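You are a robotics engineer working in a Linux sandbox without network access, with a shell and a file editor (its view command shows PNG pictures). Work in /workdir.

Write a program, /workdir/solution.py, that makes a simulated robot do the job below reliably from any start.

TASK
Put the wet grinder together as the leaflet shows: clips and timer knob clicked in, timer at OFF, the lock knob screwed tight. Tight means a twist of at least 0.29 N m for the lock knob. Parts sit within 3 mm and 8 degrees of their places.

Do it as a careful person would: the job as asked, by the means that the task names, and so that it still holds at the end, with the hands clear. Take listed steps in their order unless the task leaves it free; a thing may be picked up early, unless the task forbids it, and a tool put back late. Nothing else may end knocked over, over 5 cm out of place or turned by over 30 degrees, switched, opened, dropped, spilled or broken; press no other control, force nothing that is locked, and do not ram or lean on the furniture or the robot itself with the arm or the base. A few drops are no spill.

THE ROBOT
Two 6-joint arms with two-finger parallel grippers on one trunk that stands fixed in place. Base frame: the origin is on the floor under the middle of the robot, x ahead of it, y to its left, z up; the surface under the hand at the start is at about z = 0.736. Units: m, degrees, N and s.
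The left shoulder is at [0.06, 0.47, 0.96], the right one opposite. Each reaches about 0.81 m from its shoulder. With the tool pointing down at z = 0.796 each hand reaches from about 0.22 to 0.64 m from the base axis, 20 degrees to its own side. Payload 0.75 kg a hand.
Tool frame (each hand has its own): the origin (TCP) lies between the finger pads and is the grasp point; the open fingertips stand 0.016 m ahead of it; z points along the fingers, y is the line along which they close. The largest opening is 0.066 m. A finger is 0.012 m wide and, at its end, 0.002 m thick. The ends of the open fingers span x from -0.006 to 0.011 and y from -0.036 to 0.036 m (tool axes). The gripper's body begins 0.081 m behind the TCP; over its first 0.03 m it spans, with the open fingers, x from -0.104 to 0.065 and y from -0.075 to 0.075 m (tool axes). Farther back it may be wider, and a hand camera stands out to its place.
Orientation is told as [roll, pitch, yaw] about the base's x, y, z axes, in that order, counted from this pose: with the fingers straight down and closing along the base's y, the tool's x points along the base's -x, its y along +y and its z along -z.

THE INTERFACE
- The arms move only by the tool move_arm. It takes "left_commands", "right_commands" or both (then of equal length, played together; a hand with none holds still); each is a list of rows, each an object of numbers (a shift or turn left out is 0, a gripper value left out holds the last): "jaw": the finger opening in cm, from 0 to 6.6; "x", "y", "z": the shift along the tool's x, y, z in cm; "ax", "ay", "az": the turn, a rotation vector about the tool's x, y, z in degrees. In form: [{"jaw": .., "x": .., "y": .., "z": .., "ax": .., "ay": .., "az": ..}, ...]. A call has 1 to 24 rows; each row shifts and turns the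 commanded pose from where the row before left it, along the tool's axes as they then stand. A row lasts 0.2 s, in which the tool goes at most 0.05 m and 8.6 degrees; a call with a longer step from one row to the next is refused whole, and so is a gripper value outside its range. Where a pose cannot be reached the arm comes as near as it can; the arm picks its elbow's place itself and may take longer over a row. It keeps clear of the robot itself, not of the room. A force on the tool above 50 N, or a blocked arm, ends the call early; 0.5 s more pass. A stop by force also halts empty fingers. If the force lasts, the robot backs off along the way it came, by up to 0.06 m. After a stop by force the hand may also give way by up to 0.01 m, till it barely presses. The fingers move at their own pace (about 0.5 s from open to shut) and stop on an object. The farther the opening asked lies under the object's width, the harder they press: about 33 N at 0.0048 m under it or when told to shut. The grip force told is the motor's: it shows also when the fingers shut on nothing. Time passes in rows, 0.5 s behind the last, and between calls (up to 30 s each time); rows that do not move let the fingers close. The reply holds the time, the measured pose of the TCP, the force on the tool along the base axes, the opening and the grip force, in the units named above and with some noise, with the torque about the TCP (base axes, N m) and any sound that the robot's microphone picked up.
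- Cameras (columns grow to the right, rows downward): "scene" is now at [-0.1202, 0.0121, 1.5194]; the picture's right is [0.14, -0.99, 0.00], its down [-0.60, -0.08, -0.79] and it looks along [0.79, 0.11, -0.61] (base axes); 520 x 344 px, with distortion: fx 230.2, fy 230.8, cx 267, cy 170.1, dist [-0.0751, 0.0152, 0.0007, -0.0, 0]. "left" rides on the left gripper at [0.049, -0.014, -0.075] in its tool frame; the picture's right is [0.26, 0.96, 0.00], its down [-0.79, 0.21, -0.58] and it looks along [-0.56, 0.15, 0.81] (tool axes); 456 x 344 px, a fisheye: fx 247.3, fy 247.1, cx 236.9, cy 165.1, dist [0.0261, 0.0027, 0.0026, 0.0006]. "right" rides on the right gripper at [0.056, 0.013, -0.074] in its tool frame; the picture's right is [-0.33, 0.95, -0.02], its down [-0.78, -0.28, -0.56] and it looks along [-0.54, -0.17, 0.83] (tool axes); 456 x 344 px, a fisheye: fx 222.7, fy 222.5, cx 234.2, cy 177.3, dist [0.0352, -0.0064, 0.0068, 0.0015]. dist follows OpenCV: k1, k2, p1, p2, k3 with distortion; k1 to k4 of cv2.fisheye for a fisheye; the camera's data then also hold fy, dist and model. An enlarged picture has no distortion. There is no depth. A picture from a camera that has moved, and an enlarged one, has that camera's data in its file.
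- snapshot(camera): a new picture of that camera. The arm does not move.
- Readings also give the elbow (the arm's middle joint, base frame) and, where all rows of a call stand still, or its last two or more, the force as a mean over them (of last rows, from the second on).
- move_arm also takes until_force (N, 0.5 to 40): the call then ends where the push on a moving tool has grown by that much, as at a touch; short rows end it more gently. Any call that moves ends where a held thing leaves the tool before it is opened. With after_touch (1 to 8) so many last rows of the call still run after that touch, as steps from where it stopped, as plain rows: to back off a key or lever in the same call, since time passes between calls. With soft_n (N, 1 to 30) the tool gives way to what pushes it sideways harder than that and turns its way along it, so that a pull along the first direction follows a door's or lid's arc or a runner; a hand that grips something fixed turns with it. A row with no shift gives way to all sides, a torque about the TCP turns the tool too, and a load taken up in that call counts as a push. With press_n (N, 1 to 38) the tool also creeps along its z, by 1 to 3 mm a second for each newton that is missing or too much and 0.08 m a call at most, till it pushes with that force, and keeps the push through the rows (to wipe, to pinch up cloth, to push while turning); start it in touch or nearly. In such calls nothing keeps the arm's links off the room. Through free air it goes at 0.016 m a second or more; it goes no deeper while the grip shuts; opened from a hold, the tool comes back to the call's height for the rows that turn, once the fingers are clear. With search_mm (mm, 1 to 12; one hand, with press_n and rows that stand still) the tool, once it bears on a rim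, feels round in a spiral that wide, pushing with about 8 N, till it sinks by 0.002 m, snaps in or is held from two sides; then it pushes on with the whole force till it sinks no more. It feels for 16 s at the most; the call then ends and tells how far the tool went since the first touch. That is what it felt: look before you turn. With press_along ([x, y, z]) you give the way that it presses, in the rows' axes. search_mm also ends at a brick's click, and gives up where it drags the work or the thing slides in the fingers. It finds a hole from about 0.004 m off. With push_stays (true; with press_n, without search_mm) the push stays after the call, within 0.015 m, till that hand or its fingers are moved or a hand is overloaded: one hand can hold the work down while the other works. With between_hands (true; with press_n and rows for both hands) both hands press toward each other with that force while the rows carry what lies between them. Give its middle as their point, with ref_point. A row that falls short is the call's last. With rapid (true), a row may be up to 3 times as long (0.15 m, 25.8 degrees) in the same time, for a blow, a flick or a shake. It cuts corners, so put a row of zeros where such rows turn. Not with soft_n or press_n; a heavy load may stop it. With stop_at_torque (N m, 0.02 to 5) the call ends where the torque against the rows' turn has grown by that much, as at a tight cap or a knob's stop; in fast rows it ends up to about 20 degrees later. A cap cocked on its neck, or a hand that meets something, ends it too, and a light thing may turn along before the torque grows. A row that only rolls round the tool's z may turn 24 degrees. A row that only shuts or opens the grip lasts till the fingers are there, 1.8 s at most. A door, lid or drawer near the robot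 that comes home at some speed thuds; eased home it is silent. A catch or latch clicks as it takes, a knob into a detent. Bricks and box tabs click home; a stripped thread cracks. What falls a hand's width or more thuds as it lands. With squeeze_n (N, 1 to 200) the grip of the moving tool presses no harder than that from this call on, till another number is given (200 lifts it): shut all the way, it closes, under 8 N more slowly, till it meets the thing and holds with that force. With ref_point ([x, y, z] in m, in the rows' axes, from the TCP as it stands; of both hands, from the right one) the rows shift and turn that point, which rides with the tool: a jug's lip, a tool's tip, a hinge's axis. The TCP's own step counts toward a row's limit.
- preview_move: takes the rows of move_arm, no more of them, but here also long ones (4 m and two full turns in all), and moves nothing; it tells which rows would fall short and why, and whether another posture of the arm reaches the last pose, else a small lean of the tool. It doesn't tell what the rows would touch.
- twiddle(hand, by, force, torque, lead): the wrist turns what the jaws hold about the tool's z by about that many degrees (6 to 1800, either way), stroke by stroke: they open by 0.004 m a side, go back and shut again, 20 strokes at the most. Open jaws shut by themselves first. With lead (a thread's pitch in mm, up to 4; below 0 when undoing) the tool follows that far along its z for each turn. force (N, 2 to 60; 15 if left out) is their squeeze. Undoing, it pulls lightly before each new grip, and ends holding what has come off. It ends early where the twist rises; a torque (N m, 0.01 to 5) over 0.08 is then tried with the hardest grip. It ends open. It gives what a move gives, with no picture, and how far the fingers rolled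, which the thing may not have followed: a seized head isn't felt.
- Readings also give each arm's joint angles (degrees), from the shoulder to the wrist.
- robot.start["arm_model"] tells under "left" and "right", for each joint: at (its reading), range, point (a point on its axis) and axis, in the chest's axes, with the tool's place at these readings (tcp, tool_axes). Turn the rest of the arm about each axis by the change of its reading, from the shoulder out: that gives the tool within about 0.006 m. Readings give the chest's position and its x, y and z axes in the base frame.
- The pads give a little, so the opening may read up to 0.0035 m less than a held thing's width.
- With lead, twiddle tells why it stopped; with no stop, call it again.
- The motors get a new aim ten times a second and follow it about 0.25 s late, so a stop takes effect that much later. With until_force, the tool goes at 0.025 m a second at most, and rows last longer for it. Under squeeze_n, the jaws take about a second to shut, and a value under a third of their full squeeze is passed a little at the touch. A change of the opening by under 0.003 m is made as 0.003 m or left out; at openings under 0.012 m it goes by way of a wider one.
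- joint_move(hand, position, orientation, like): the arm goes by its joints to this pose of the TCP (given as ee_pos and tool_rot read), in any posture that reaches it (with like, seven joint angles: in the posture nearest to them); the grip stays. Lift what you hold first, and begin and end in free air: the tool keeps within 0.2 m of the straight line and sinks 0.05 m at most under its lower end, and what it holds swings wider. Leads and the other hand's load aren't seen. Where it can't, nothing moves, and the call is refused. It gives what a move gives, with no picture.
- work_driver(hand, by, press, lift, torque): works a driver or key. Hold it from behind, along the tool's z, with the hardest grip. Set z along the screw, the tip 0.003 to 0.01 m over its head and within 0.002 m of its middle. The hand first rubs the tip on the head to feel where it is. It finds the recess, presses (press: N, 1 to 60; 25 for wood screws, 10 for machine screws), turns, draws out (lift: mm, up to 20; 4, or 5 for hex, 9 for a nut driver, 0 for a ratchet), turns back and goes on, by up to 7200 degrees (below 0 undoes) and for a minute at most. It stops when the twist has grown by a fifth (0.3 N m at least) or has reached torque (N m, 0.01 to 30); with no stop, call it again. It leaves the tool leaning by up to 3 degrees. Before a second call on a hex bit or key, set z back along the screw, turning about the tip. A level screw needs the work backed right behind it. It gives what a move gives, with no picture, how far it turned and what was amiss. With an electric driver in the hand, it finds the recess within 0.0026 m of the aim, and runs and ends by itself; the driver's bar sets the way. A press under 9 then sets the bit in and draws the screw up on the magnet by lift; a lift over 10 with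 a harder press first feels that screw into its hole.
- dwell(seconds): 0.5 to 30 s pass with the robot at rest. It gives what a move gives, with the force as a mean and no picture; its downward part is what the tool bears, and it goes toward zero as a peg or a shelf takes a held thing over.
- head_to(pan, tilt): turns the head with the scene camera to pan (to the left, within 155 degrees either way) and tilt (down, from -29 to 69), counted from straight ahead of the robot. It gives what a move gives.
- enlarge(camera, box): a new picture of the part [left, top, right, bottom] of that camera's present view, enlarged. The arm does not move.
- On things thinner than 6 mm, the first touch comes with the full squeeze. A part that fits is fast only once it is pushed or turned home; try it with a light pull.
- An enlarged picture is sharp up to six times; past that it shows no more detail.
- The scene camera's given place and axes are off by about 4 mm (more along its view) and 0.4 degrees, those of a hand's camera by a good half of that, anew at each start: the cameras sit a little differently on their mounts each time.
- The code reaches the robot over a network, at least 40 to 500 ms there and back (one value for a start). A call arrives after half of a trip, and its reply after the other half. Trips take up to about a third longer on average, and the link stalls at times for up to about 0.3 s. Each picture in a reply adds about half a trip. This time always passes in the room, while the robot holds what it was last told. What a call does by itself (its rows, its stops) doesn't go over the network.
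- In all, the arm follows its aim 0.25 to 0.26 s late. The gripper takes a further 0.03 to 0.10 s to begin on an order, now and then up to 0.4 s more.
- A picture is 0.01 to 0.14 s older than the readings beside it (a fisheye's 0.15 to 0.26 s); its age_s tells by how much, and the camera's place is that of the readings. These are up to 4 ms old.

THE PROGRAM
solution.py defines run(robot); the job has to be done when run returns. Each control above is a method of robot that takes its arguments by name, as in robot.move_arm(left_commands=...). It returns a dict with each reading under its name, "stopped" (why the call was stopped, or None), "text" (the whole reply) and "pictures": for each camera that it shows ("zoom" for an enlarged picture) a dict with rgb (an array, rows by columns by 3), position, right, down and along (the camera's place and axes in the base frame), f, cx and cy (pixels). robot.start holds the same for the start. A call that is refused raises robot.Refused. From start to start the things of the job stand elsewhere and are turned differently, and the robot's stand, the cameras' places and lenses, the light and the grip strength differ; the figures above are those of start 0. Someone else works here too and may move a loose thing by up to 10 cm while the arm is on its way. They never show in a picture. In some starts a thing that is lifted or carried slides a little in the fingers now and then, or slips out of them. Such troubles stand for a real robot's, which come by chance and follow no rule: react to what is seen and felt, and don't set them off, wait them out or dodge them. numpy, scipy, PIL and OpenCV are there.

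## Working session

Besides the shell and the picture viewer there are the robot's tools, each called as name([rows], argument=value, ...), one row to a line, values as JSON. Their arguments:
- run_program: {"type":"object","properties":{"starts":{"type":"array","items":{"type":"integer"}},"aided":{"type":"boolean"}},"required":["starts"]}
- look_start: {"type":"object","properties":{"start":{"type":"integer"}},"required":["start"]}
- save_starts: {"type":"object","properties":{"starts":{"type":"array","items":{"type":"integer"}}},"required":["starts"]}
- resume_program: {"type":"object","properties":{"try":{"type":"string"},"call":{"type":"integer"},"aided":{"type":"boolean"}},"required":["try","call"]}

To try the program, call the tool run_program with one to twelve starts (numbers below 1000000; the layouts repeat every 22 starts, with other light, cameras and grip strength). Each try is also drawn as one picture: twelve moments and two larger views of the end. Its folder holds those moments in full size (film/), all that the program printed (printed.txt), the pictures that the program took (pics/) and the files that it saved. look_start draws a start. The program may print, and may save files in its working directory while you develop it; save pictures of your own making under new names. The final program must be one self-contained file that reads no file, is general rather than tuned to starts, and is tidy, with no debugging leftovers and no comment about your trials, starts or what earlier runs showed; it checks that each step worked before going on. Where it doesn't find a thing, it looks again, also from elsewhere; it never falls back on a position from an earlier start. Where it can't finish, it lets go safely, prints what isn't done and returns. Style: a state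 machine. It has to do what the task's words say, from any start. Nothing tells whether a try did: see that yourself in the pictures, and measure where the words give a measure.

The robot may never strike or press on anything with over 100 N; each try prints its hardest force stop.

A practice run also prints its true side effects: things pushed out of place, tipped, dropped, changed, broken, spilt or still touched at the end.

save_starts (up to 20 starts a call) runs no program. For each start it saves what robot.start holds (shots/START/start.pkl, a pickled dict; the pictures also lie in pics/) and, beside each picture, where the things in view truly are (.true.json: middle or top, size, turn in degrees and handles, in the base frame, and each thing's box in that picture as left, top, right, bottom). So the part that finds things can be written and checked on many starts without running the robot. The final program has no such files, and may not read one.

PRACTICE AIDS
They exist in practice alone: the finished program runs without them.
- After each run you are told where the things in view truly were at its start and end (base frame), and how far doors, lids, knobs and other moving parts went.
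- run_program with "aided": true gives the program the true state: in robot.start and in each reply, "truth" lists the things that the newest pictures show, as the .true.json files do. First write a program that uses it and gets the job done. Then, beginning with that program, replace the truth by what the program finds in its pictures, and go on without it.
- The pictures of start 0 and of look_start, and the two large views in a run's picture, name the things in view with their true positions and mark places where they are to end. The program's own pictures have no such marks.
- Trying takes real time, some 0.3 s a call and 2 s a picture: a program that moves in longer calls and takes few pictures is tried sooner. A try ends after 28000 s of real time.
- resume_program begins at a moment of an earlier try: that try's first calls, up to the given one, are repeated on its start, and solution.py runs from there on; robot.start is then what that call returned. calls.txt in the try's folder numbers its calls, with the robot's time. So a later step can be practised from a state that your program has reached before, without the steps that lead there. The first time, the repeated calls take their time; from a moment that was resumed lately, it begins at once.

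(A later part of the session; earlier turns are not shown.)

View /tmp/m.jpg

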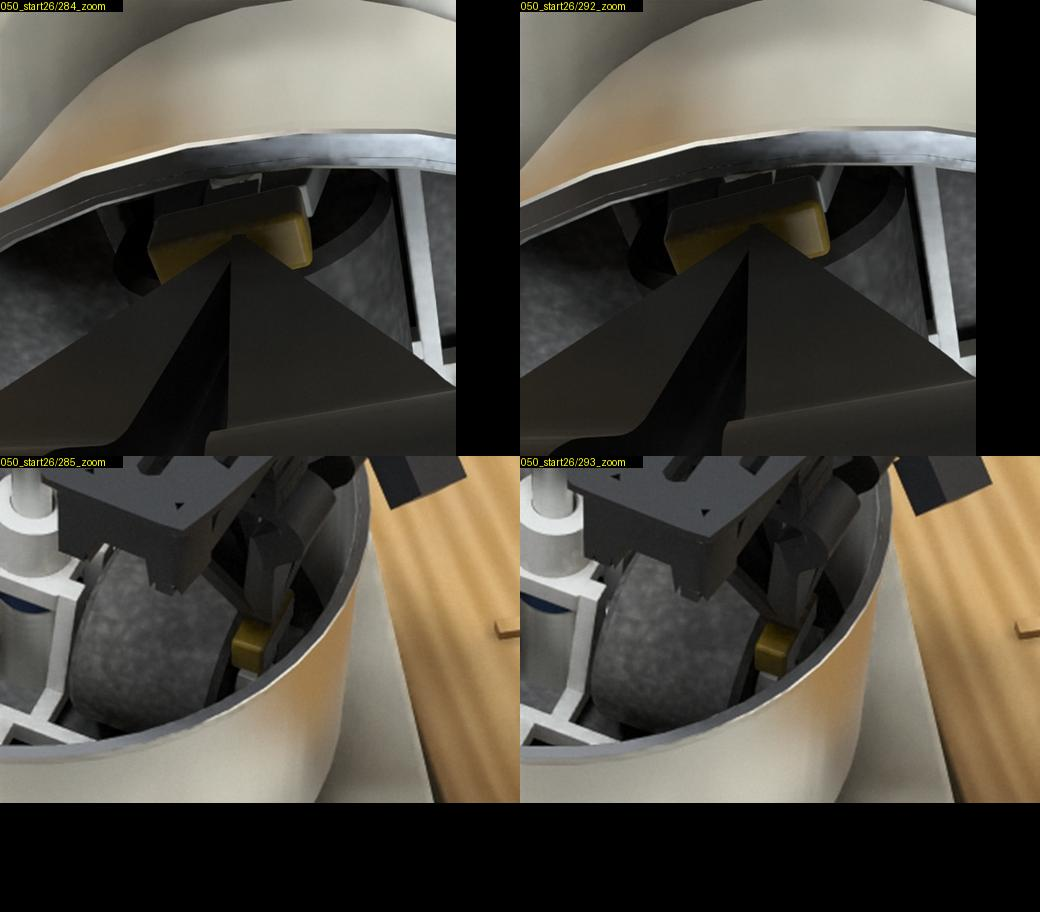

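```bash
cd /workdir && wc src/*.py && cat src/70_job.py
```

```text
   286   1520  11079 src/10_geometry.py
   192   1396   9796 src/20_models.py
   382   2131  17713 src/30_vision.py
   301   1871  14512 src/40_arm.py
   396   2617  22072 src/50_scene.py
   420   3183  24728 src/60_planner.py
   651   3418  31144 src/70_job.py
  2628  16136 131044 total


# ---------------------------------------------------------------- the job

PATIENCE = 10  # setbacks allowed for one part
TIGHT = 0.29  # N m: the twist that the lock knob needs
FULL_SQUEEZE = 200


def note(*words):
    pass


class Job:
    """A state machine: each state is a method that does one step, checks it and returns the next state."""

    def __init__(self, robot):
        self.robot = robot
        self.belief = Belief()
        self.arms = [Arm(robot, side, self.belief) for side in ("left", "right")]
        self.scene = Scene(robot, self.belief, self.arms)
        self.planner = Planner(self.scene)
        self.todo = self.scene.parts[1:]
        self.stage = self.survey  # the state from which the work is taken up again after a setback
        self.arm = self.plan = None
        self.bearing = None  # the pose of the hand that was chosen for setting the held part down
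        self.spin = 0.0  # the turn that the cradle or the lock knob is to get
        self.setbacks = self.rounds = self.presses = self.pulls = self.retries = 0

    @property
    def part(self):
        return self.todo[0]

    def run(self, state=None):
        state = state or self.survey
        while state and self.setbacks < PATIENCE + 7:
            try:
                state = self.step(state)
            except (Trouble, self.robot.Refused) as trouble:
                print(trouble)
                self.setbacks += 1
                state = self.recover if self.setbacks < PATIENCE + 4 else self.give_up
        print("Not put on: " + ", ".join(part.name for part in self.todo) if self.todo else "The grinder is put together.")

    def step(self, state):
        return state()

    # moves and looks that several states use

    @staticmethod
    def home(arm):
        return tool_pose((0.25, arm.sign * 0.44, 1.08), 0, 0)

    def nearer(self, point):
        return self.arms[int(point[1] < self.scene.base.at[1])]

    def use(self, arm):
        """Only one arm is over the table at a time."""
        if self.arm not in (None, arm):
            self.travel(self.home(self.arm), lift=HOVER)
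            self.arm.jump(self.arm.joints(self.home(self.arm)))
        self.arm = arm

    def travel(self, goal, jaw=None, lift=0.0):
        way = self.planner.route(self.arm, goal, self.arm.width if jaw is None else jaw, lift)
        self.arm.follow(np.vstack([way, way[-1:]]), jaw=jaw, jaw_row=len(way) // 2)

    def rise(self, by=HOVER, **how):
        self.arm.slide(self.arm.above(self.arm.hand.world, by), **how)

    def look(self, *lead, view=None):
        """Looks from the working hand; tells whether the first of the given parts is where it was expected."""
        amiss = self.scene.look(self.arm, lead, view)
        return not any((self.scene.base if part.done else part) in amiss for part in lead[:1])

    def peer(self, target, distance, turn=0, tilt=5, spin=0):
        """Turns the working hand's camera on a place; tells whether the arm could."""
        arm, camera = self.arm, self.arm.camera.T
        R = tool_pose(target, heading_of(target - arm.root[:3, 3]) + turn * DEG, tilt * DEG)[:3, :3] @ rot_z(spin * DEG)
        goal = arm.leaned(pose(target - R @ (camera[:3, 3] + distance * camera[:3, 2]), R), 35 * DEG)
        free = leeway(arm.joints(goal)) > 0 and crowding(arm, goal, WIDEST, self.scene.obstacles()) == 0
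        if free:
            self.travel(goal, jaw=WIDEST)
        return free

    def miss(self, goal):
        """Where the fingertips are against where a pose would have them."""
        return apply(self.arm.hand.world, FINGERTIP) - apply(goal, FINGERTIP)

    def settle(self, goal, tolerance=1.3 * MM, tries=3):
        for _ in range(tries):
            aim = self.arm.spared(goal)
            turn = np.linalg.norm(difference(aim, self.arm.hand.world)[3:])
            if np.linalg.norm(self.miss(aim) * [1, 1, 0.5]) < tolerance and turn < DEG:
                return
            self.correct(aim)

    def correct(self, goal):
        self.travel(goal) if self.arm.load > LIGHT or self.arm.q[2] < 44 * DEG else self.arm.slide(goal)

    def jolt(self):
        """After a touch, the base may have slid, and the cradle turned if the hand is near it."""
        self.belief.loosen(self.scene.base, spread((1, 1, 0), (0, 0, 0.4)))
        if self.scene.cradle.done and np.linalg.norm((self.arm.hand.at - self.scene.base.at) * FLAT) < 0.095:
            self.belief.loosen(self.scene.cradle, spread((0.3, 0.3, 0), (0.3, 0.3, 5)))

    def close_on(self, plan, squeeze=FULL_SQUEEZE, gap=PICK_GAP):
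        """Comes down on a part from above, after a last look, and shuts the fingers on it."""
        self.use(plan.arm)
        arm, part = plan.arm, plan.part
        clear = apply(part.world, part.cloud())[:, 2].max() + 12 * MM - apply(plan.hand, FINGERTIP)[2]
        for height in sorted({max(clear, HOVER), np.clip(clear, HOVER, 50 * MM)}, reverse=True):
            self.travel(plan.over(height), jaw=plan.width + gap)
            if not self.scene.inspect(arm, part):
                part.lose()
                raise Trouble(f"the {part.name} is not where it was")
            if (np.abs(difference(part.world @ plan.grip, plan.hand)) > spread(30, (8, 8, 25))).any():
                raise Trouble(f"the {part.name} lies another way")
        self.settle(plan.over(HOVER), 4 * MM, 1)
        arm.slide(plan.over(0.5 * MM))
        self.grasp(plan, squeeze)

    def grasp(self, plan, squeeze):
        arm, part, goal = plan.arm, plan.part, plan.over(0)
        threaded = part.name == "lock knob" and part.seated()
        tolerance = (2.5 if threaded else 1.5) * MM
        self.settle(goal, tolerance, 2)
        note("at grip", self.miss(goal) / MM)
        if np.linalg.norm(self.miss(goal)) < 3 * tolerance:
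            arm.set_jaw(0, squeeze_n=squeeze)
            note("width", arm.width / MM, plan.width / MM)
            if -5 * MM < arm.width - plan.width < 3 * MM:
                return
            part.lose()
        raise Trouble(f"the fingers did not get hold of the {part.name}")

    def check_held(self):
        if abs(self.arm.width - self.plan.width) > 6 * MM:
            self.arm.held, self.stage = None, self.choose
            self.part.lose()
            raise Trouble(f"the {self.part.name} has slipped out of the fingers")

    def look_at_held(self):
        """Sees where the grinder stands and how the part lies in the fingers; tells whether that could be made out."""
        arm, part, scene = self.arm, self.part, self.scene
        self.check_held()
        eye, lead = scene.eyes[arm], (part, part.seat.parent)
        view = eye.whole()
        self.belief.loosen(arm.grip, spread((1.2, 0.2, 1.2), (1, 1 if part.name == "clip" else 4, 1)))
        amiss = scene.look(arm, lead, view)
        if part in amiss:
            self.belief.loosen(arm.grip, spread((5, 0.3, 5), (4, 15, 4)))
        if scene.base in amiss:
            scene.check_base()
        if part in amiss or scene.base in amiss:
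            amiss = scene.look(arm, lead, view)
        if part.name == "clip" and part not in amiss:
            self.belief.loosen(arm.grip, spread((0.5, 0.1, 0.5), (0.3, 2, 0.3)))
            self.look(part, view=eye.close_up(part.middle, 0.035))
        return part not in amiss

    def destination(self):
        """The held part's seat, a little aside after a failed try. A clip is to lean on its stone and not away."""
        part = self.part
        lean = pose((-0.5 * MM, 0, 0)) @ about(0.012 * UP, rot_y(-3 * DEG)) if part.name == "clip" else np.eye(4)
        return shifted(part.seat.world @ lean, 0.9 * MM * rot_z(2.4 * self.setbacks)[0] * (self.setbacks > 1))

    def placing(self, where):
        """The hand's pose, with the least turn from the chosen one, that brings the held part to a pose."""
        poses = where @ self.part.sized(self.part.kind.alike) @ self.arm.hand.seen_from(self.part)
        return self.arm.leaned(poses[np.argmax((poses[:, :3, :3] * self.bearing[:3, :3]).sum((1, 2)))], 33 * DEG)

    def let_go(self, place):
        """Leaves the held part at a place and looks whether it stays there."""
        arm, part = self.arm, self.part
        play, proud = (1.5, part.kind.proud) if place is part.seat else (20, 0)
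        offset = np.clip(part.offset(place), -spread((play, play, 0), (0, 0, 180)), spread((play, play, proud), (0, 0, 180)))
        doubt = spread((1.5, 0.5, 0.7), 1) if part.name == "clip" and proud else spread((1.5, 1.5, 0.2 + proud / 5), (0.5, 0.5, 2))
        self.belief.put(part, place.parent, nudged(place.T, offset), doubt)
        if part.mass < HEAVY:
            arm.relax()
        arm.held, self.stage = None, self.choose
        arm.follow(arm.q[None], jaw=self.plan.width + RELEASE_GAP, free=False)
        self.jolt()
        for _ in range(2):
            self.rise()
            if self.scene.inspect(arm, part, place.parent):
                return
        part.lose()

    def lower(self, goal, room, step):
        """Lowers the held part to a pose; tells whether it got there.

        Where it catches, a weighty part is wiggled, and a light one is raised and tried a little aside.
        """
        arm, aim = self.arm, goal
        for attempt in range(3 if arm.load > LIGHT else 7):
            height = self.miss(goal)[2]
            if attempt and arm.load > LIGHT:
                touching, radius = shifted(goal, (height - MM) * UP), 1.2 * MM * attempt
                arm.push(np.array([arm.joints(arm.swayed(touching, radius * way)) for way in Round.spokes(1, 0.8)]), -UP)
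            elif attempt:
                aim = shifted(goal, 1.5 * MM * rot_z(2.4 * attempt)[0])
                arm.push(arm.line(shifted(aim, (height + 5 * MM) * UP), 3 * MM), 0)
            arm.push(arm.line(shifted(aim, -2 * MM * UP), step), -2 * UP)
            note("insert", attempt, self.miss(goal) / MM, arm.force)
            if self.miss(goal)[2] < room:
                return True
        return False

    def snug(self, goal):
        """Draws a clip in its slot toward its stone, since farther out it would topple into the drum."""
        arm, inward = self.arm, -self.part.seat.world[:3, 0]
        for force in (1, 3, 5):
            if not arm.snapped and self.miss(goal) @ inward < 0.6 * MM:
                arm.push(arm.line(shifted(goal, 1.3 * MM * inward), MM), force * inward - UP)
                note("snug", force, self.miss(goal) @ inward / MM, self.miss(goal) / MM, arm.force)

    def skew(self):
        """How far the cradle is turned from where the leaflet shows it."""
        return self.scene.cradle.offset(self.scene.cradle.seat)[5]

    def swing(self, start, angle):
        """Postures that take the hand from a pose round the shaft."""
        hub = self.scene.base.point(SHAFT_TIP * MM * UP)
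        shares = eased(int(abs(angle) / (7 * DEG)) + 3)
        return np.array([self.arm.joints(about(hub, rot_z(share * angle)) @ start) for share in shares])

    def touch(self, goal):
        """Brings the shut fingertips down onto what they meet in a pose."""
        over = self.arm.above(goal, 10 * MM)
        self.travel(over, jaw=0)
        self.settle(over)
        self.arm.push(self.arm.line(shifted(goal, -5 * MM * UP), 5 * MM), -4 * UP)

    def press(self, goal, most=46):
        """Presses down harder and harder till something snaps."""
        arm, before = self.arm, 4
        for force in (force for force in (14, 21, 27, 32, 37, 42, 46) if force <= most):
            q = arm.joints(shifted(goal, self.miss(goal)[2] * UP))
            q[1:3] = arm.q[1:3]
            arm.push(np.array([q, q]), np.outer([(before + force) / 2, force], -UP))
            note("press", force, self.miss(goal) / MM, arm.force)
            before = force
            if arm.snapped or arm.aim is None or np.linalg.norm(arm.force) > 44 or np.linalg.norm(self.miss(goal)) > 9 * MM:
                break
        self.part.fast = arm.snapped
        arm.relax()

    def dismiss_helper(self):
        helper = self.scene.helper
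        if helper:
            self.use(helper)
            self.scene.helper = None
            helper.relax()
            self.rise(jaw=0.04, jaw_row=2, free=False)
            self.jolt()
            self.look(self.scene.cradle)

    # states: getting ready

    def survey(self):
        for arm in self.arms:
            self.scene.calibrate_camera(arm)
            arm.jump(arm.joints(self.home(arm)))
        self.scene.survey()
        self.planner.uneven = [stone.at for stone in self.scene.named("stone")]
        return self.calibrate

    def calibrate(self):
        """Learns how each hand truly stands against its readings from looks at the things on the table."""
        scene, self.stage = self.scene, self.calibrate
        for arm in self.arms:
            self.use(arm)
            near = np.mean([p.at for p in scene.known(scene.base) if arm.sign * p.at[1] > 0] or [scene.sides[arm]], axis=0)
            top = scene.base.point(BASE_TOP * MM * UP) if scene.base.found else scene.sides[arm] * [1, 0, 1.1]
            for view in ((near, 0.33, 0, -10), (near, 0.3, 50, 20, 70), (near, 0.3, -50, 20, -70), (top, 0.32, 0, 10)):
                if self.peer(*view):
                    self.look()
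        return self.pull_base if scene.base.found else self.finish

    def pull_base(self):
        """Draws the base by its shaft toward the table's edge, where the hands can reach down into the drum."""
        base, self.stage = self.scene.base, self.pull_base
        shift = self.planner.base_shift(0.012 * (self.pulls > 0)) if self.pulls < 6 else None
        plan = shift is not None and self.planner.pulling(shift, self.arm)
        if not plan:
            self.setbacks, self.stage = 0, self.choose
            return self.choose
        self.pulls += 1
        self.close_on(plan, gap=2 * PICK_GAP)
        arm, before = self.arm, base.at
        self.tow(plan, shift)
        arm.set_jaw(plan.width + 2 * PICK_GAP)
        self.jolt()
        arm.slide(shifted(arm.hand.world, 0.02 * UP - 0.07 * arm.hand.world[:3, 2]), 25 * MM)
        if not self.look(base):
            raise Trouble("the base has not followed the hand")
        self.pulls += 3 * (np.linalg.norm(base.at - before) < 10 * MM)
        return self.pull_base

    def tow(self, plan, shift):
        """Draws the base step by step; where it lags behind, harder and with a little lift."""
        arm, base, reach, extra = self.arm, self.scene.base, 25 * MM, np.zeros(3)
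        for k in range(7):
            step = shift * min(1, reach / np.linalg.norm(shift))
            before, way = arm.tip(arm.hand.world), self.planner.towing(arm, step)
< truncated lines 317-344 >
...part.name, self.tick_off)
        if part.name == "sleeve" and abs(self.skew()) > 4 * DEG:
            self.spin = -self.skew()
            return self.turn_cradle
        taken = [other.seat.T for other in self.scene.named(part.name) if other.done]
        plans = []
        for T in part.sized(part.kind.seats):
            if not any(np.allclose(T, other, atol=0.01) for other in taken):
                part.seat = Frame(T, self.scene.named(part.kind.on)[0])
                plans.append(self.planner.plan(part))
        self.plan = plan = min(plans, key=lambda plan: plan.cost)
        if plan.cost > 40 * (1 + self.setbacks):
            return self.examine
        part.seat, self.spin = plan.seat, plan.spin
        note("plan", part.name, plan.arm.side, plan.cost, 180 - tilt_of(plan.hand) / DEG, plan.stopover is not None, plan.spin / DEG)
        return self.turn_cradle if plan.spin else self.pick

    def look_round(self):
        """Looks from the head, with the hands out of the way, for all that is missing."""
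        scene = self.scene
        self.use(None)
        scene.check_base()
        scene.search(scene.head, scene.overview(), scene.parts)
        return self.choose

    def find(self):
        """Looks for the missing part, first from the head and then from the hands."""
        scene, part = self.scene, self.part
        self.look_round()
        for k, target in enumerate(scene.hiding_places(part)):
            if part.found:
                break
            self.use(self.nearer(target))
            if self.peer(target, 0.32, 40 * ((k + self.setbacks) % 3 - 1), 10):
                view = scene.eyes[self.arm].whole()
                self.look(view=view)
                scene.search(scene.eyes[self.arm], view, [part])
        if not part.found:
            raise Trouble(f"the {part.name} is not to be seen")
        return self.choose

    def examine(self):
        """Takes closer looks at a part that seems to lie where no hand can take it well."""
        part = self.part
        self.use(self.nearer(part.at))
        seen = [self.scene.inspect(self.arm, part) for turn in (-40, 40) if self.peer(part.at, 0.22, turn, 15)]
        if self.setbacks % 2 or not all(seen):
            part.lose()
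        raise Trouble(f"no good hold brings the {part.name} to its place")

    def turn_cradle(self):
        """Turns the cradle by its hub."""
        cradle = self.scene.cradle
        plan = self.planner.stroke(cradle, self.spin, self.arm)
        note("stroke", plan.arm.side, self.spin / DEG, plan.spin / DEG, 180 - tilt_of(plan.hand) / DEG)
        self.close_on(plan)
        arm = self.arm
        before = arm.hand.world
        arm.push(self.swing(plan.over(0), plan.spin + np.sign(plan.spin) * DEG), 0)
        cradle.T = cradle.T @ pose(R=rot_z(yaw_of(arm.hand.world @ inverse(before))))
        arm.set_jaw(plan.width + PICK_GAP)
        self.rise()
        self.jolt()
        self.look(cradle)
        note("turned", self.skew() / DEG)
        return self.choose

    def pick(self):
        plan, part = self.plan, self.part
        self.planner.failed.append(plan)
        self.close_on(plan)
        self.planner.failed.remove(plan)
        arm = self.arm
        planned = part.seen_from(arm.hand) @ plan.grip
        slid = pose((apply(planned, FINGERTIP) - FINGERTIP) * [1, 0, 1], rot_y(difference(planned, np.eye(4))[4]))
        self.belief.put(arm.grip, arm.hand, pose(FINGERTIP), spread((1, 0.4, 1), 1.5))
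        self.belief.put(part, arm.grip, slid @ pose(-FINGERTIP) @ inverse(plan.grip), spread(0, 0))
        arm.held, arm.spent, arm.snapped = part, part.name == "stone", False
        part.handled, part.fast, part.lost_at_seat, part.last_seen = True, False, False, []
        plan.hand, self.presses, self.retries, self.stage = arm.hand.world, 0, 0, self.carry
        self.rise(free=arm.load < LIGHT)
        self.check_held()
        return self.carry

    def carry(self):
        arm, part = self.arm, self.part
        if self.plan.stopover is not None:
            return self.set_aside
        self.bearing = self.planner.placing(arm, part.seat.world, part.entry + 7 * MM)
        if self.bearing is None:
            return self.put_back
        if part.name == "lock knob":
            _, self.bearing, self.spin = self.planner.arc(arm, self.bearing, part.seat.at, -np.pi)
        goal = arm.above(self.bearing, self.planner.rise(part))
        self.travel(arm.leaning(arm.tip(goal), 1.5 * DEG * arm.load) @ goal)
        return self.align

    def set_aside(self):
        """Lays the part down where it can be taken in a better hold or by the other hand."""
        arm, scene, where = self.arm, self.scene, self.plan.stopover
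        self.bearing = self.planner.placing(arm, where, HOVER)
        if self.bearing is None:
            return self.put_back
        self.travel(arm.above(self.bearing, 20 * MM))
        self.look_at_held()
        arm.push(arm.line(shifted(self.placing(where), -1.5 * MM * UP), 6 * MM), -UP)
        support = scene.base if where[2, 3] > scene.base.at[2] + 0.06 else scene.table
        self.let_go(Frame(inverse(support.world) @ where, support))
        return self.choose

    def align(self):
        """Brings the held part exactly over its seat."""
        arm, part, self.stage = self.arm, self.part, self.align
        self.belief.loosen(self.scene.base, spread((0.3, 0.3, 0.1), (0, 0, 0.2)))
        if part.shape.reach > 0.12:
            self.scene.check_base()
        for _ in range(4):
            if not self.look_at_held() or self.planner.placing(arm, part.seat.world, 0) is None:
                return self.put_back
            goal = arm.above(self.placing(self.destination()), part.entry + 7 * MM)
            twist = difference(goal, arm.hand.world)
            note("align", twist / spread(1, 1), difference(self.arm.grip.T, pose(FINGERTIP)) / spread(1, 1))
            if (np.abs(twist) < spread((4, 4, 12), 4.5)).all():
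                break
            self.correct(arm.spared(goal))
        self.settle(goal, (1 + 0.5 * arm.load) * MM)
        return self.start_thread if part.name == "lock knob" else self.insert

    def insert(self):
        """Lowers the part into its seat. One that is well on its way and nearly there may slide the rest by itself."""
        arm, part = self.arm, self.part
        goal, long = self.placing(self.destination()), part.entry > 40 * MM
        short = stop_short(arm, goal, arm.width + RELEASE_GAP, self.scene.obstacles(part), part.kind.slack)[1]
        bite = (26 if long else 11) * MM
        begun = part.entry < 20 * MM or self.lower(arm.above(goal, part.entry - bite), 0.4 * bite, 4 * MM)
        down = begun and self.lower(shifted(goal, short * UP), 4 * MM, (5 + 4 * long) * MM)
        if not down and self.miss(goal)[2] > min(part.entry - 14 * MM, 0.05 + arm.load):
            arm.push(arm.line(arm.spared(arm.above(goal, part.entry + 7 * MM)), 6 * MM), 0)
            raise Trouble(f"the {part.name} does not go into its place")
        if part.name == "timer knob":
            self.press(goal)
        elif part.name == "clip":
            self.snug(goal)
        return self.release

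    def start_thread(self):
        """Sets the lock knob on the shaft and gives it a first turn, in which it finds the thread."""
        arm, part = self.arm, self.part
        goal = shifted(self.placing(self.destination()), (part.entry - 3 * MM) * UP)
        arm.push(arm.line(goal, 4 * MM), -4 * UP)
        arm.push(self.swing(goal, self.spin), -3 * UP)
        self.jolt()
        self.look_at_held()
        note("thread", part.offset(part.seat) / spread(1, 1))
        if part.offset(part.seat)[2] > part.entry - 2.2 * MM:
            self.rise(15 * MM)
            raise Trouble("the lock knob does not find the thread")
        return self.release

    def release(self):
        part = self.part
        self.let_go(part.seat)
        part.fast = self.arm.snapped
        note("seated", part.name, part.found, part.offset(part.seat) / spread(1, 1))
        return self.choose

    def click(self):
        """Presses a clip or the timer knob home with the shut fingertips."""
        part = self.part
        if part.fast:
            return self.tick_off
        unsteady = part.name == "clip" and not self.scene.helper
        if unsteady and self.presses:
            return self.steady_cradle
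        plan = self.planner.pressing(part, self.arm)
        if plan.spin:
            self.spin = plan.spin
            return self.turn_cradle
        self.use(plan.arm)
        self.arm.snapped, self.presses = False, self.presses + 1
        if self.scene.helper:
            self.travel(plan.over(HOVER), jaw=0.04)
            self.belief.loosen(part, spread((0.5, 0.5, 3), 1))
            self.look(part, part.seat.parent)
        self.touch(plan.over(0))
        self.press(plan.over(-3 * MM), 32 if unsteady else 46)
        self.rise(jaw=0.04, jaw_row=2, free=False)
        self.jolt()
        self.belief.loosen(part, spread(1, 1))
        if not (self.look(part, part.seat.parent) or part.fast):
            part.lose()
        note("clicked", part.fast, part.found, part.offset(part.seat) / spread(1, 1))
        self.dismiss_helper()
        return self.tick_off if part.fast and part.name == "clip" else self.choose

    def steady_cradle(self):
        """Under a stiff clip the cradle tips, and the axle takes the push. So the other hand holds the far stone down."""
        scene, clip = self.scene, self.part
        stone = max(scene.named("stone"), key=lambda stone: np.linalg.norm(stone.at - clip.at))
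        arm = self.nearer(stone.at)
        self.spin = arm.sign * np.pi / 2 - heading_of(stone.at - scene.base.at)
        if abs(self.spin) > 15 * DEG:
            return self.turn_cradle
        self.use(arm)
        self.travel(arm.above(self.planner.steadying(arm, stone), HOVER), jaw=0)
        self.look(scene.cradle)
        self.touch(self.planner.steadying(arm, stone))
        arm.follow(np.array([arm.q] * 2), np.outer([10, 20], -UP), free=False)
        self.jolt()
        scene.helper, self.arm = arm, None
        return self.click

    def screw(self):
        """Turns the lock knob, stroke by stroke, till it is down on the washer and the twist has risen.

        The fingers act as a slipping clutch: they squeeze only as hard as that twist needs, which spares the thread.
        The last strokes are short, since slipping fingers creep off the knob.
        """
        part, squeeze = self.part, 18 + 4 * self.setbacks
        plan = self.planner.stroke(part, -150 * DEG, self.arm)
        idle = [0.08 + 0.37 * np.sin(tilt_of(plan.hand))]  # twists that the joints' friction alone shows
        arm, end, twist = plan.arm, plan.turned(plan.spin), 0.0
        for stroke in range(int(12 * 2 * np.pi / abs(plan.spin))):
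            angle = max(plan.spin, -DEG * (40 if twist > 0.12 else 75 if part.offset(part.seat)[2] < MM else 360))
            start = end.turned(-angle)
            if stroke:
                back = yaw_of(start.over(0) @ inverse(arm.hand.world))
                arm.follow(self.swing(start.turned(-back).over(0), back))
            (self.grasp if stroke else self.close_on)(start, squeeze)
            arm.push(self.swing(start.over(0), angle), -3 * UP * (stroke < 2))
            twist = arm.torque[2] - np.median(idle)
            if twist > 0.12:
                squeeze = min(1.3 * squeeze, FULL_SQUEEZE)
            else:
                idle.append(arm.torque[2])
            arm.push(np.array([arm.q] * 3), 0, jaw=plan.width + PICK_GAP, jaw_row=1)
            self.jolt()
            self.belief.loosen(part, spread((0, 0, 1), 0))
            if not self.look(part):
                raise Trouble("the lock knob is not on the shaft")
            note("screw", angle / DEG, twist, np.median(idle), squeeze, part.offset(part.seat)[2] / MM)
            if twist > TIGHT * (1.2 if self.setbacks else 1.4) and part.offset(part.seat)[2] < 1.5 * MM:
                return self.tick_off
        raise Trouble("the lock knob does not get tight")

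    def tick_off(self):
        part = self.todo.pop(0)
        part.done = True
        self.belief.put(part, part.seat.parent, nudged(part.seat.T, part.offset(part.seat) * [1, 1, 0, 0, 0, 1]),
                        spread((0.5, 0.5, 0.3), (0.3, 0.3, 1)))
        self.setbacks = self.rounds = self.presses = 0
        if part is self.scene.drum:
            self.scene.named("sleeve")[0].found = False  # easily mistaken, and the drum may have hidden the true one
            return self.look_round
        return self.verify if part is self.scene.parts[-1] else self.choose

    def verify(self):
        """With the hands away, looks whether the loose cover has stayed on."""
        scene, cover = self.scene, self.scene.named("cover")[0]
        self.use(None)
        scene.check_base()
        if scene.in_seat(cover, scene.head):
            return self.finish
        cover.done = False
        cover.lose()
        self.todo.append(cover)
        raise Trouble("the cover has come off")

    # states: after a setback, and at the end

    def recover(self):
        arm = self.arm
        if arm and arm.held:
            self.check_held()
            arm.spent = arm.load > LIGHT
            self.scene.check_base()
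            self.jolt()
            self.retries += 1
            return self.stage if self.retries < 3 + 2 * arm.load and self.setbacks < PATIENCE else self.put_back
        if arm:
            arm.set_jaw(min(arm.width + RELEASE_GAP, WIDEST))
        self.dismiss_helper()
        self.use(None)
        if self.scene.base.found:
            self.scene.check_base()
        return self.stage

    def put_back(self):
        """Sets the held part down on a free place, or else where it was taken."""
        arm, part, table, self.stage = self.arm, self.part, self.scene.table, self.put_back
        self.planner.failed.append(self.plan)
        self.plan.stopover = self.planner.resting_place(arm)
        if self.plan.stopover is not None:
            return self.set_aside
        self.travel(arm.above(self.plan.hand, 20 * MM))
        arm.push(arm.line(self.plan.hand, 5 * MM), -UP)
        self.let_go(Frame(part.seen_from(table), table))
        return self.choose

    def give_up(self):
        """Lowers what is still held onto whatever is under it and opens the fingers."""
        arm = self.arm
        if arm and arm.held:
            points, obstacles = apply(arm.held.world, arm.held.cloud()), self.scene.obstacles(arm.held)
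            drop = next(z for z in np.arange(0, 1, 2 * MM) if distances(points - z * UP, obstacles, 2 * MM).min() < MM)
            arm.push(arm.line(shifted(arm.hand.world, -drop * UP), 8 * MM), 0)
            arm.held = None
            arm.set_jaw(arm.width + RELEASE_GAP)
        return self.finish

    def finish(self):
        self.dismiss_helper()
        self.use(None)


def run(robot):
    Job(robot).run()
```

```bash
cd /workdir && cat src/40_arm.py
```

```text
# ---------------------------------------------------------------- the arms

class Trouble(Exception):
    """A step did not work."""


UPPER_ARM = np.array([0.05955, 0, 0.3])
FOREARM, WRIST = 0.3, 0.1997
LOWEST = np.array([-150, -100, 26, -165, 11, -170]) * DEG  # the wrist stays bent: straight, it may flip
HIGHEST = np.array([150, 68, 150, 165, 122, 170]) * DEG
STIFFNESS = np.array([2.6, 4.6, 4.6, 4.6, 4.6, 4.6]) / DEG  # N m per radian
GENTLE = np.array([1.2, 0.65, 1.0, 3.0, 2.0, 3.0]) * DEG  # the joints' steps per row under a heavy load
LIGHT, HEAVY = 0.2, 0.75  # kg
FINGERS_DOWN = np.diag([-1.0, 1.0, -1.0])


def tool_pose(p, heading, tilt):
    return pose(p, rot_z(heading) @ rot_y(np.pi - tilt))


def forward(q):
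    """The tool's pose from the shoulder, and the twists that the joints give it."""
    waist = rot_z(q[0])
    elbow = waist @ rot_y(q[1]) @ UPPER_ARM
    forearm = waist @ rot_y(q[1] + q[2]) @ rot_z(q[3])
    wrist = elbow + FOREARM * forearm[:, 2]
    R = forearm @ rot_y(q[4]) @ rot_z(q[5])
    p = wrist + WRIST * R[:, 2]
    axes = np.array([UP, waist[:, 1], waist[:, 1], forearm[:, 2], forearm[:, 1], R[:, 2]])
    pivots = np.array([0 * p, 0 * p, elbow, wrist, wrist, wrist])
    return pose(p, R), np.vstack([np.cross(axes, p - pivots).T, axes.T])


def backward(T):
    """Joint angles for any number of tool poses from the shoulder."""
    x, y, z = np.moveaxis(T[..., :3, 3] - WRIST * T[..., :3, 2], -1, 0)
    upper, kink = np.linalg.norm(UPPER_ARM), np.arctan2(UPPER_ARM[0], UPPER_ARM[2])
    bend = np.arccos(np.clip((x * x + y * y + z * z - upper ** 2 - FOREARM ** 2) / (2 * upper * FOREARM), -1, 1))
    q1, q3 = np.arctan2(y, x), bend + kink
    q2 = np.arctan2(np.hypot(x, y), z) - np.arctan2(FOREARM * np.sin(bend), upper + FOREARM * np.cos(bend)) - kink
    c1, s1, c3, s3 = (f(a)[..., None] for a in (q1, q2 + q3) for f in (np.cos, np.sin))
    out, side, up = c1 * T[..., 0, :] + s1 * T[..., 1, :], c1 * T[..., 1, :] - s1 * T[..., 0, :], T[..., 2, :]
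    under, along = c3 * out - s3 * up, s3 * out + c3 * up
    q4, q6 = np.arctan2(side[..., 2], under[..., 2]), np.arctan2(along[..., 1], -along[..., 0])
    return np.stack([q1, q2, q3, q4, np.arccos(np.clip(along[..., 2], -1, 1)), q6], -1)


def leeway(q):
    """How far the nearest joint is from the end of its range."""
    return np.minimum(q - LOWEST, HIGHEST - q).min(-1)


def sag(q, way, load):
    """How far the soft joints come to rest from their aim after moving the given way."""
    weight = 6.1 * np.sin(q[1] + 11.2 * DEG) + 3.7 * np.sin(q[1] + q[2]) + 0.2
    moment = -load * forward(q)[1][2]
    give = np.array([0, 0.175 * weight + 0.15, 0.33, 0, 0.03, 0]) + moment * [0, 2.33, 1.75, 3, 3, 3]
    friction = np.array([0.15, 0.085 * weight + 0.55 + 0.72 * moment[1], 0.43, 0.15, 0.22, 0.22])
    return (give - way * friction) * DEG


def eased(count):
    """Shares of a way for so many rows, slower at both ends."""
    pace = np.minimum(np.minimum(np.arange(count), np.arange(count)[::-1]) + 1, 2.5)
    return np.cumsum(pace) / pace.sum()


class Links(Frame):
    """The arm from shoulder to tool. Its unknowns are the joints' offsets and their give under load."""
    size = 9

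    def __init__(self, parent):
        super().__init__(parent=parent)
        self.errors = np.zeros(self.size)
        self.read(np.zeros(6), 0.0)

    @staticmethod
    def bending(q, load):
        """What each unknown adds to the joint angles."""
        levers = -forward(q)[1][2]
        torque = 9.8 * load * levers + [0, 14, 11, 0, 3.5, 0] * levers - [0, 6, 4, 0, 0, 0]
        return np.c_[np.eye(6), np.diag(torque)[:, [1, 2, 4]]]

    def read(self, q, load):
        self.q, self.effect = q, self.bending(q, load)
        self.nudge(0)

    def basis(self):
        return self.twists

    def nudge(self, change):
        self.errors = self.errors + change
        self.T, twists = forward(self.q + self.effect @ self.errors)
        self.twists = twists @ self.effect


class Arm:
    """One arm: where its hand truly is, and moves that allow for its soft joints."""

    def __init__(self, robot, side, belief):
        self.robot, self.side, self.belief = robot, side, belief
        self.sign = 1 if side == "left" else -1
        self.root = pose((0.06, self.sign * 0.47, 0.96))
        self.shoulder, self.tool, self.hand, self.grip, self.camera = (Frame() for _ in range(5))
        self.links = Links(self.shoulder)
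        mount = inverse(self.told_pose(robot.start)) @ camera_pose(robot.start["pictures"][side])
        belief.put(self.shoulder, None, self.root, spread(2.5, 0.2))
        belief.loosen(self.links, np.array([1.0, 1.0, 1.0, 2.0, 2.0, 2.0, 0.1, 0.1, 0.4]) * DEG)
        belief.put(self.tool, self.links, np.eye(4), spread(1.5, (0.7, 0.7, 2.0)))
        belief.put(self.hand, self.tool, np.eye(4), spread(0.5, 0.12))
        belief.put(self.grip, self.hand, pose(FINGERTIP), spread(0, 0))
        belief.put(self.camera, self.hand, mount, spread(2.3, 0.23))
        self.fingers = [Body(FINGERS[s], parent=self.hand) for s in (-1, 1)]
        self.palm = Body(palm_shape(mount[:3, 3]), parent=self.hand)
        self.held = None
        self.spent = False  # whether the shoulder may be too weak to lift what is held
        self.snapped = False  # whether the last sound of a push fit was that of going home
        self.aim = None  # the pose that the robot was last told, while that is known exactly
        self.bias = np.zeros((3, 6))  # what the joints sag beyond the rule, by their way: none, up, down
        self.take(robot.start)

    # readings

    def told_pose(self, reply):
        R = Rotation.from_euler("xyz", reply[self.side + "_tool_rot"], degrees=True).as_matrix()
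        return pose(reply[self.side + "_ee_pos"], R @ FINGERS_DOWN)

    @property
    def load(self):
        return self.held.mass if self.held else 0.0

    @property
    def stretched(self):
        """Below this angle of the elbow, it strains the arm when shoulder and elbow work against each other."""
        return (55 + 12 * self.load if self.load > LIGHT else 52) * DEG

    def take(self, reply):
        q = np.radians(reply[self.side + "_joint angles"])[[0, 1, 3, 4, 5, 6]]
        q[[0, 3, 5]] *= -self.sign
        T, twists = forward(q)
        scaled = twists / spread(1, 1)[:, None]
        miss = difference(self.told_pose(reply), self.root @ T) / spread(1, 1)
        self.q = q + np.linalg.solve(scaled.T @ scaled + np.eye(6) / DEG ** 2, scaled.T @ miss)
        keep = np.exp(-np.abs(self.q - self.links.q).max() / (15 * DEG))
        self.links.read(self.q, self.load)
        self.hand.T = nudged(np.eye(4), keep * difference(self.hand.T, np.eye(4)))
        self.belief.loosen(self.hand, spread(0.6, 0.15) * (1 + self.load) * np.sqrt(1 - keep ** 2), keep)
        self.reply, self.width = reply, reply[self.side + "_gripper_width"]
        self.force, self.torque = np.array(reply[self.side + "_contact_force"]), np.array(reply[self.side + "_moment"])
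        for finger, s in zip(self.fingers, (-1, 1)):
            finger.T = pose((0, s * self.width / 2, 0))

    def joints(self, poses):
        """The joint readings at which the hand truly has these poses."""
        T = inverse(self.shoulder.T) @ poses @ inverse(self.tool.T @ self.hand.T)
        q = backward(T)
        return q - (self.links.bending(q, self.load) if q.ndim == 1 else self.links.effect) @ self.links.errors

    def pose_at(self, q):
        return self.shoulder.T @ forward(q + self.links.effect @ self.links.errors)[0] @ self.tool.T @ self.hand.T

    def tip(self, T):
        """Where the fingertips are, or what they hold, when the hand has a pose."""
        return apply(T, self.held.seen_from(self.hand)[:3, 3] if self.held else FINGERTIP)

    def leaning(self, point, angle):
        """The turn about a point that leans a hand toward the shoulder."""
        return about(point, rotation(angle * unit(np.cross(point - self.root[:3, 3], UP))))

    def leaned(self, T, elbow=LOWEST[2], shoulder=np.inf):
        """The pose, leaned about its tip as far as the arm's length demands."""
        lean = self.leaning(self.tip(T), 0.3 * DEG)
        for _ in range(100):
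            q = self.joints(T)
            if q[2] > elbow and (q[1] < min(shoulder, HIGHEST[1]) or q[2] > self.stretched):
                break
            T = lean @ T
        return T

    def above(self, T, height):
        """The pose raised, and leaned so far that the shoulder goes up with a stretched elbow, or stays where it is if spent."""
        if self.held and self.spent:
            return self.spared(self.leaned(shifted(T, height * UP), 28 * DEG), 5 * height)
        shoulder = self.joints(T)[1] - 0.5 * height if height > MM else np.inf
        return self.leaned(shifted(T, height * UP), 28 * DEG, shoulder)

    def spared(self, T, more=0.0):
        """The pose, leaned outward a little about a weighty load so that the shoulder need not lift it."""
        lean = self.leaning(self.tip(T), -0.1 * DEG)
        for _ in range(int(10 + 30 * self.load + 10 * more / DEG) * (self.load > LIGHT)):
            q = self.joints(T)
            if q[1] > self.q[1] or q[2] < 28 * DEG:
                break
            T = lean @ T
        return T

    def swayed(self, T, shift):
        """The pose with its tip shifted by the wrist alone."""
        wrist = apply(T, -WRIST * UP)
        lever = self.tip(T) - wrist
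        return about(wrist, rotation(np.cross(lever, shift) / (lever @ lever))) @ T

    # commands

    def jump(self, q):
        """Goes to a posture by a move that tells the robot its aim anew."""
        aim = self.root @ forward(q)[0]
        angles = Rotation.from_matrix(aim[:3, :3] @ FINGERS_DOWN).as_euler("xyz", degrees=True)
        self.aim, like = None, np.degrees(np.insert(q * [-self.sign, 1, 1, -self.sign, 1, -self.sign], 2, 0))
        self.take(self.robot.joint_move(hand=self.side, position=aim[:3, 3].tolist(), orientation=angles.tolist(),
                                        like=like.tolist()))
        self.check_stop()
        self.aim = aim

    def check_stop(self):
        if self.reply["stopped"] or "out of reach" in self.reply["text"]:
            raise Trouble(f"the {self.side} arm was stopped: {self.reply['stopped'] or 'out of reach'}")

    def rows_to(self, aim, least):
        twist = difference(aim, self.aim)
        count = int(max(np.linalg.norm(twist[:3]) / 0.049, np.linalg.norm(twist[3:]) / (8.5 * DEG), least)) + 1
        rows = []
        for _ in range(count):
            step = self.aim[:3, :3].T @ twist.reshape(2, 3).T / count
            rows.append(dict(zip(("x", "y", "z", "ax", "ay", "az"), np.r_[step[:, 0] * 100, step[:, 1] / DEG].tolist())))
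            self.aim = nudged(self.aim, twist / count)
        return rows

    def send(self, rows, **how):
        aim, self.aim = self.aim, None
        for k in range(0, len(rows), 24):
            self.take(self.robot.move_arm(**{self.side + "_commands": rows[k:k + 24]}, **how))
            for sound in re.findall(r"\b(snap|pop)\b", self.reply["text"].partition("heard")[2]):
                self.snapped = sound == "snap"
            self.check_stop()
        self.aim = aim

    def aim_for(self, q, way, force=0.0):
        torque = np.broadcast_to(force, 3) @ forward(q)[1][:3]
        return q - sag(q, way, self.load) - self.bias[way, range(6)] + (torque + 0.16 * way * np.abs(torque)) / STIFFNESS

    def follow(self, postures, force=0.0, jaw=None, jaw_row=0, free=True, gentle=False, **how):
        """Goes through joint postures, one for each row, pushing with a force on top of carrying the load.

        Where the way was free, the miss at its end corrects later moves.
        """
        rows, last, way = [], self.q, np.zeros(6, int)
        if self.aim is None:
            self.jump(self.aim_for(last, way))
        for q, push in zip(postures, np.broadcast_to(force, (len(postures), 3))):
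            moving = np.abs(q - last) > np.array([0.03, 0.08, 0.08, 0.15, 0.1, 0.2]) * DEG
            least = np.abs((q - last) / GENTLE).max() * (gentle or self.load > HEAVY)
            way, last = np.where(moving, np.sign(q - last).astype(int), way), np.where(moving, q, last)
            if moving[1] != moving[2] and q[2] < self.stretched - 5 * DEG:
                way[1:3] = way[1 + moving[2]]
            rows += self.rows_to(self.root @ forward(self.aim_for(q, way, push))[0], least)
        if jaw is not None:
            rows[jaw_row]["jaw"] = float(np.clip(jaw * 100, 0, 6.6))
        self.send(rows, **how)
        if free:
            miss = np.clip(self.q - postures[-1], -0.6 * DEG, 0.6 * DEG)
            self.bias += 0.25 * miss * np.where(np.array([0, 1, -1])[:, None] == way, 1, 0.4)

    def line(self, goal, step):
        """Postures along the straight way of the hand to a pose."""
        twist = difference(goal, self.hand.world)
        count = int(max(np.linalg.norm(twist[:3]) / step, np.linalg.norm(twist[3:]) / (6 * DEG)) + 1.9)
        return np.array([self.joints(nudged(self.hand.world, share * twist)) for share in eased(count)])

    def slide(self, goal, step=12 * MM, **how):
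        self.trace(self.line(goal, step), **how)

    def trace(self, postures, **how):
        if leeway(postures).min() < -3 * DEG or np.abs(np.diff(np.vstack([self.q, postures]), axis=0)).max() > 1.5:
            raise Trouble(f"the {self.side} arm does not reach that far")
        self.follow(postures, **how)

    def push(self, postures, force, **how):
        """Moves in touch with something; a stop by force or torque only ends the move."""
        try:
            self.trace(postures, force=force, free=False, **how)
        except Trouble as trouble:
            note(str(trouble)[:80])
            if self.aim is not None:
                raise

    def relax(self, **how):
        self.follow(np.array([self.q] * 2), free=False, **how)

    def set_jaw(self, width, **how):
        """Moves the fingers alone; what became of that shows in their opening."""
        with contextlib.suppress(Trouble):
            self.send([{"jaw": float(np.clip(width * 100, 0, 6.6))}], **how)

    def cloud(self, width):
        """Points on the hand at an opening, and the room that each needs."""
        points = np.vstack([FINGERS[s].cloud(5 * MM) + [0, s * width / 2, 0] for s in (-1, 1)]
                           + [self.palm.shape.cloud(11 * MM)])
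        return points, MM + 0.1 * (FINGERTIP[2] - points[:, 2])
```

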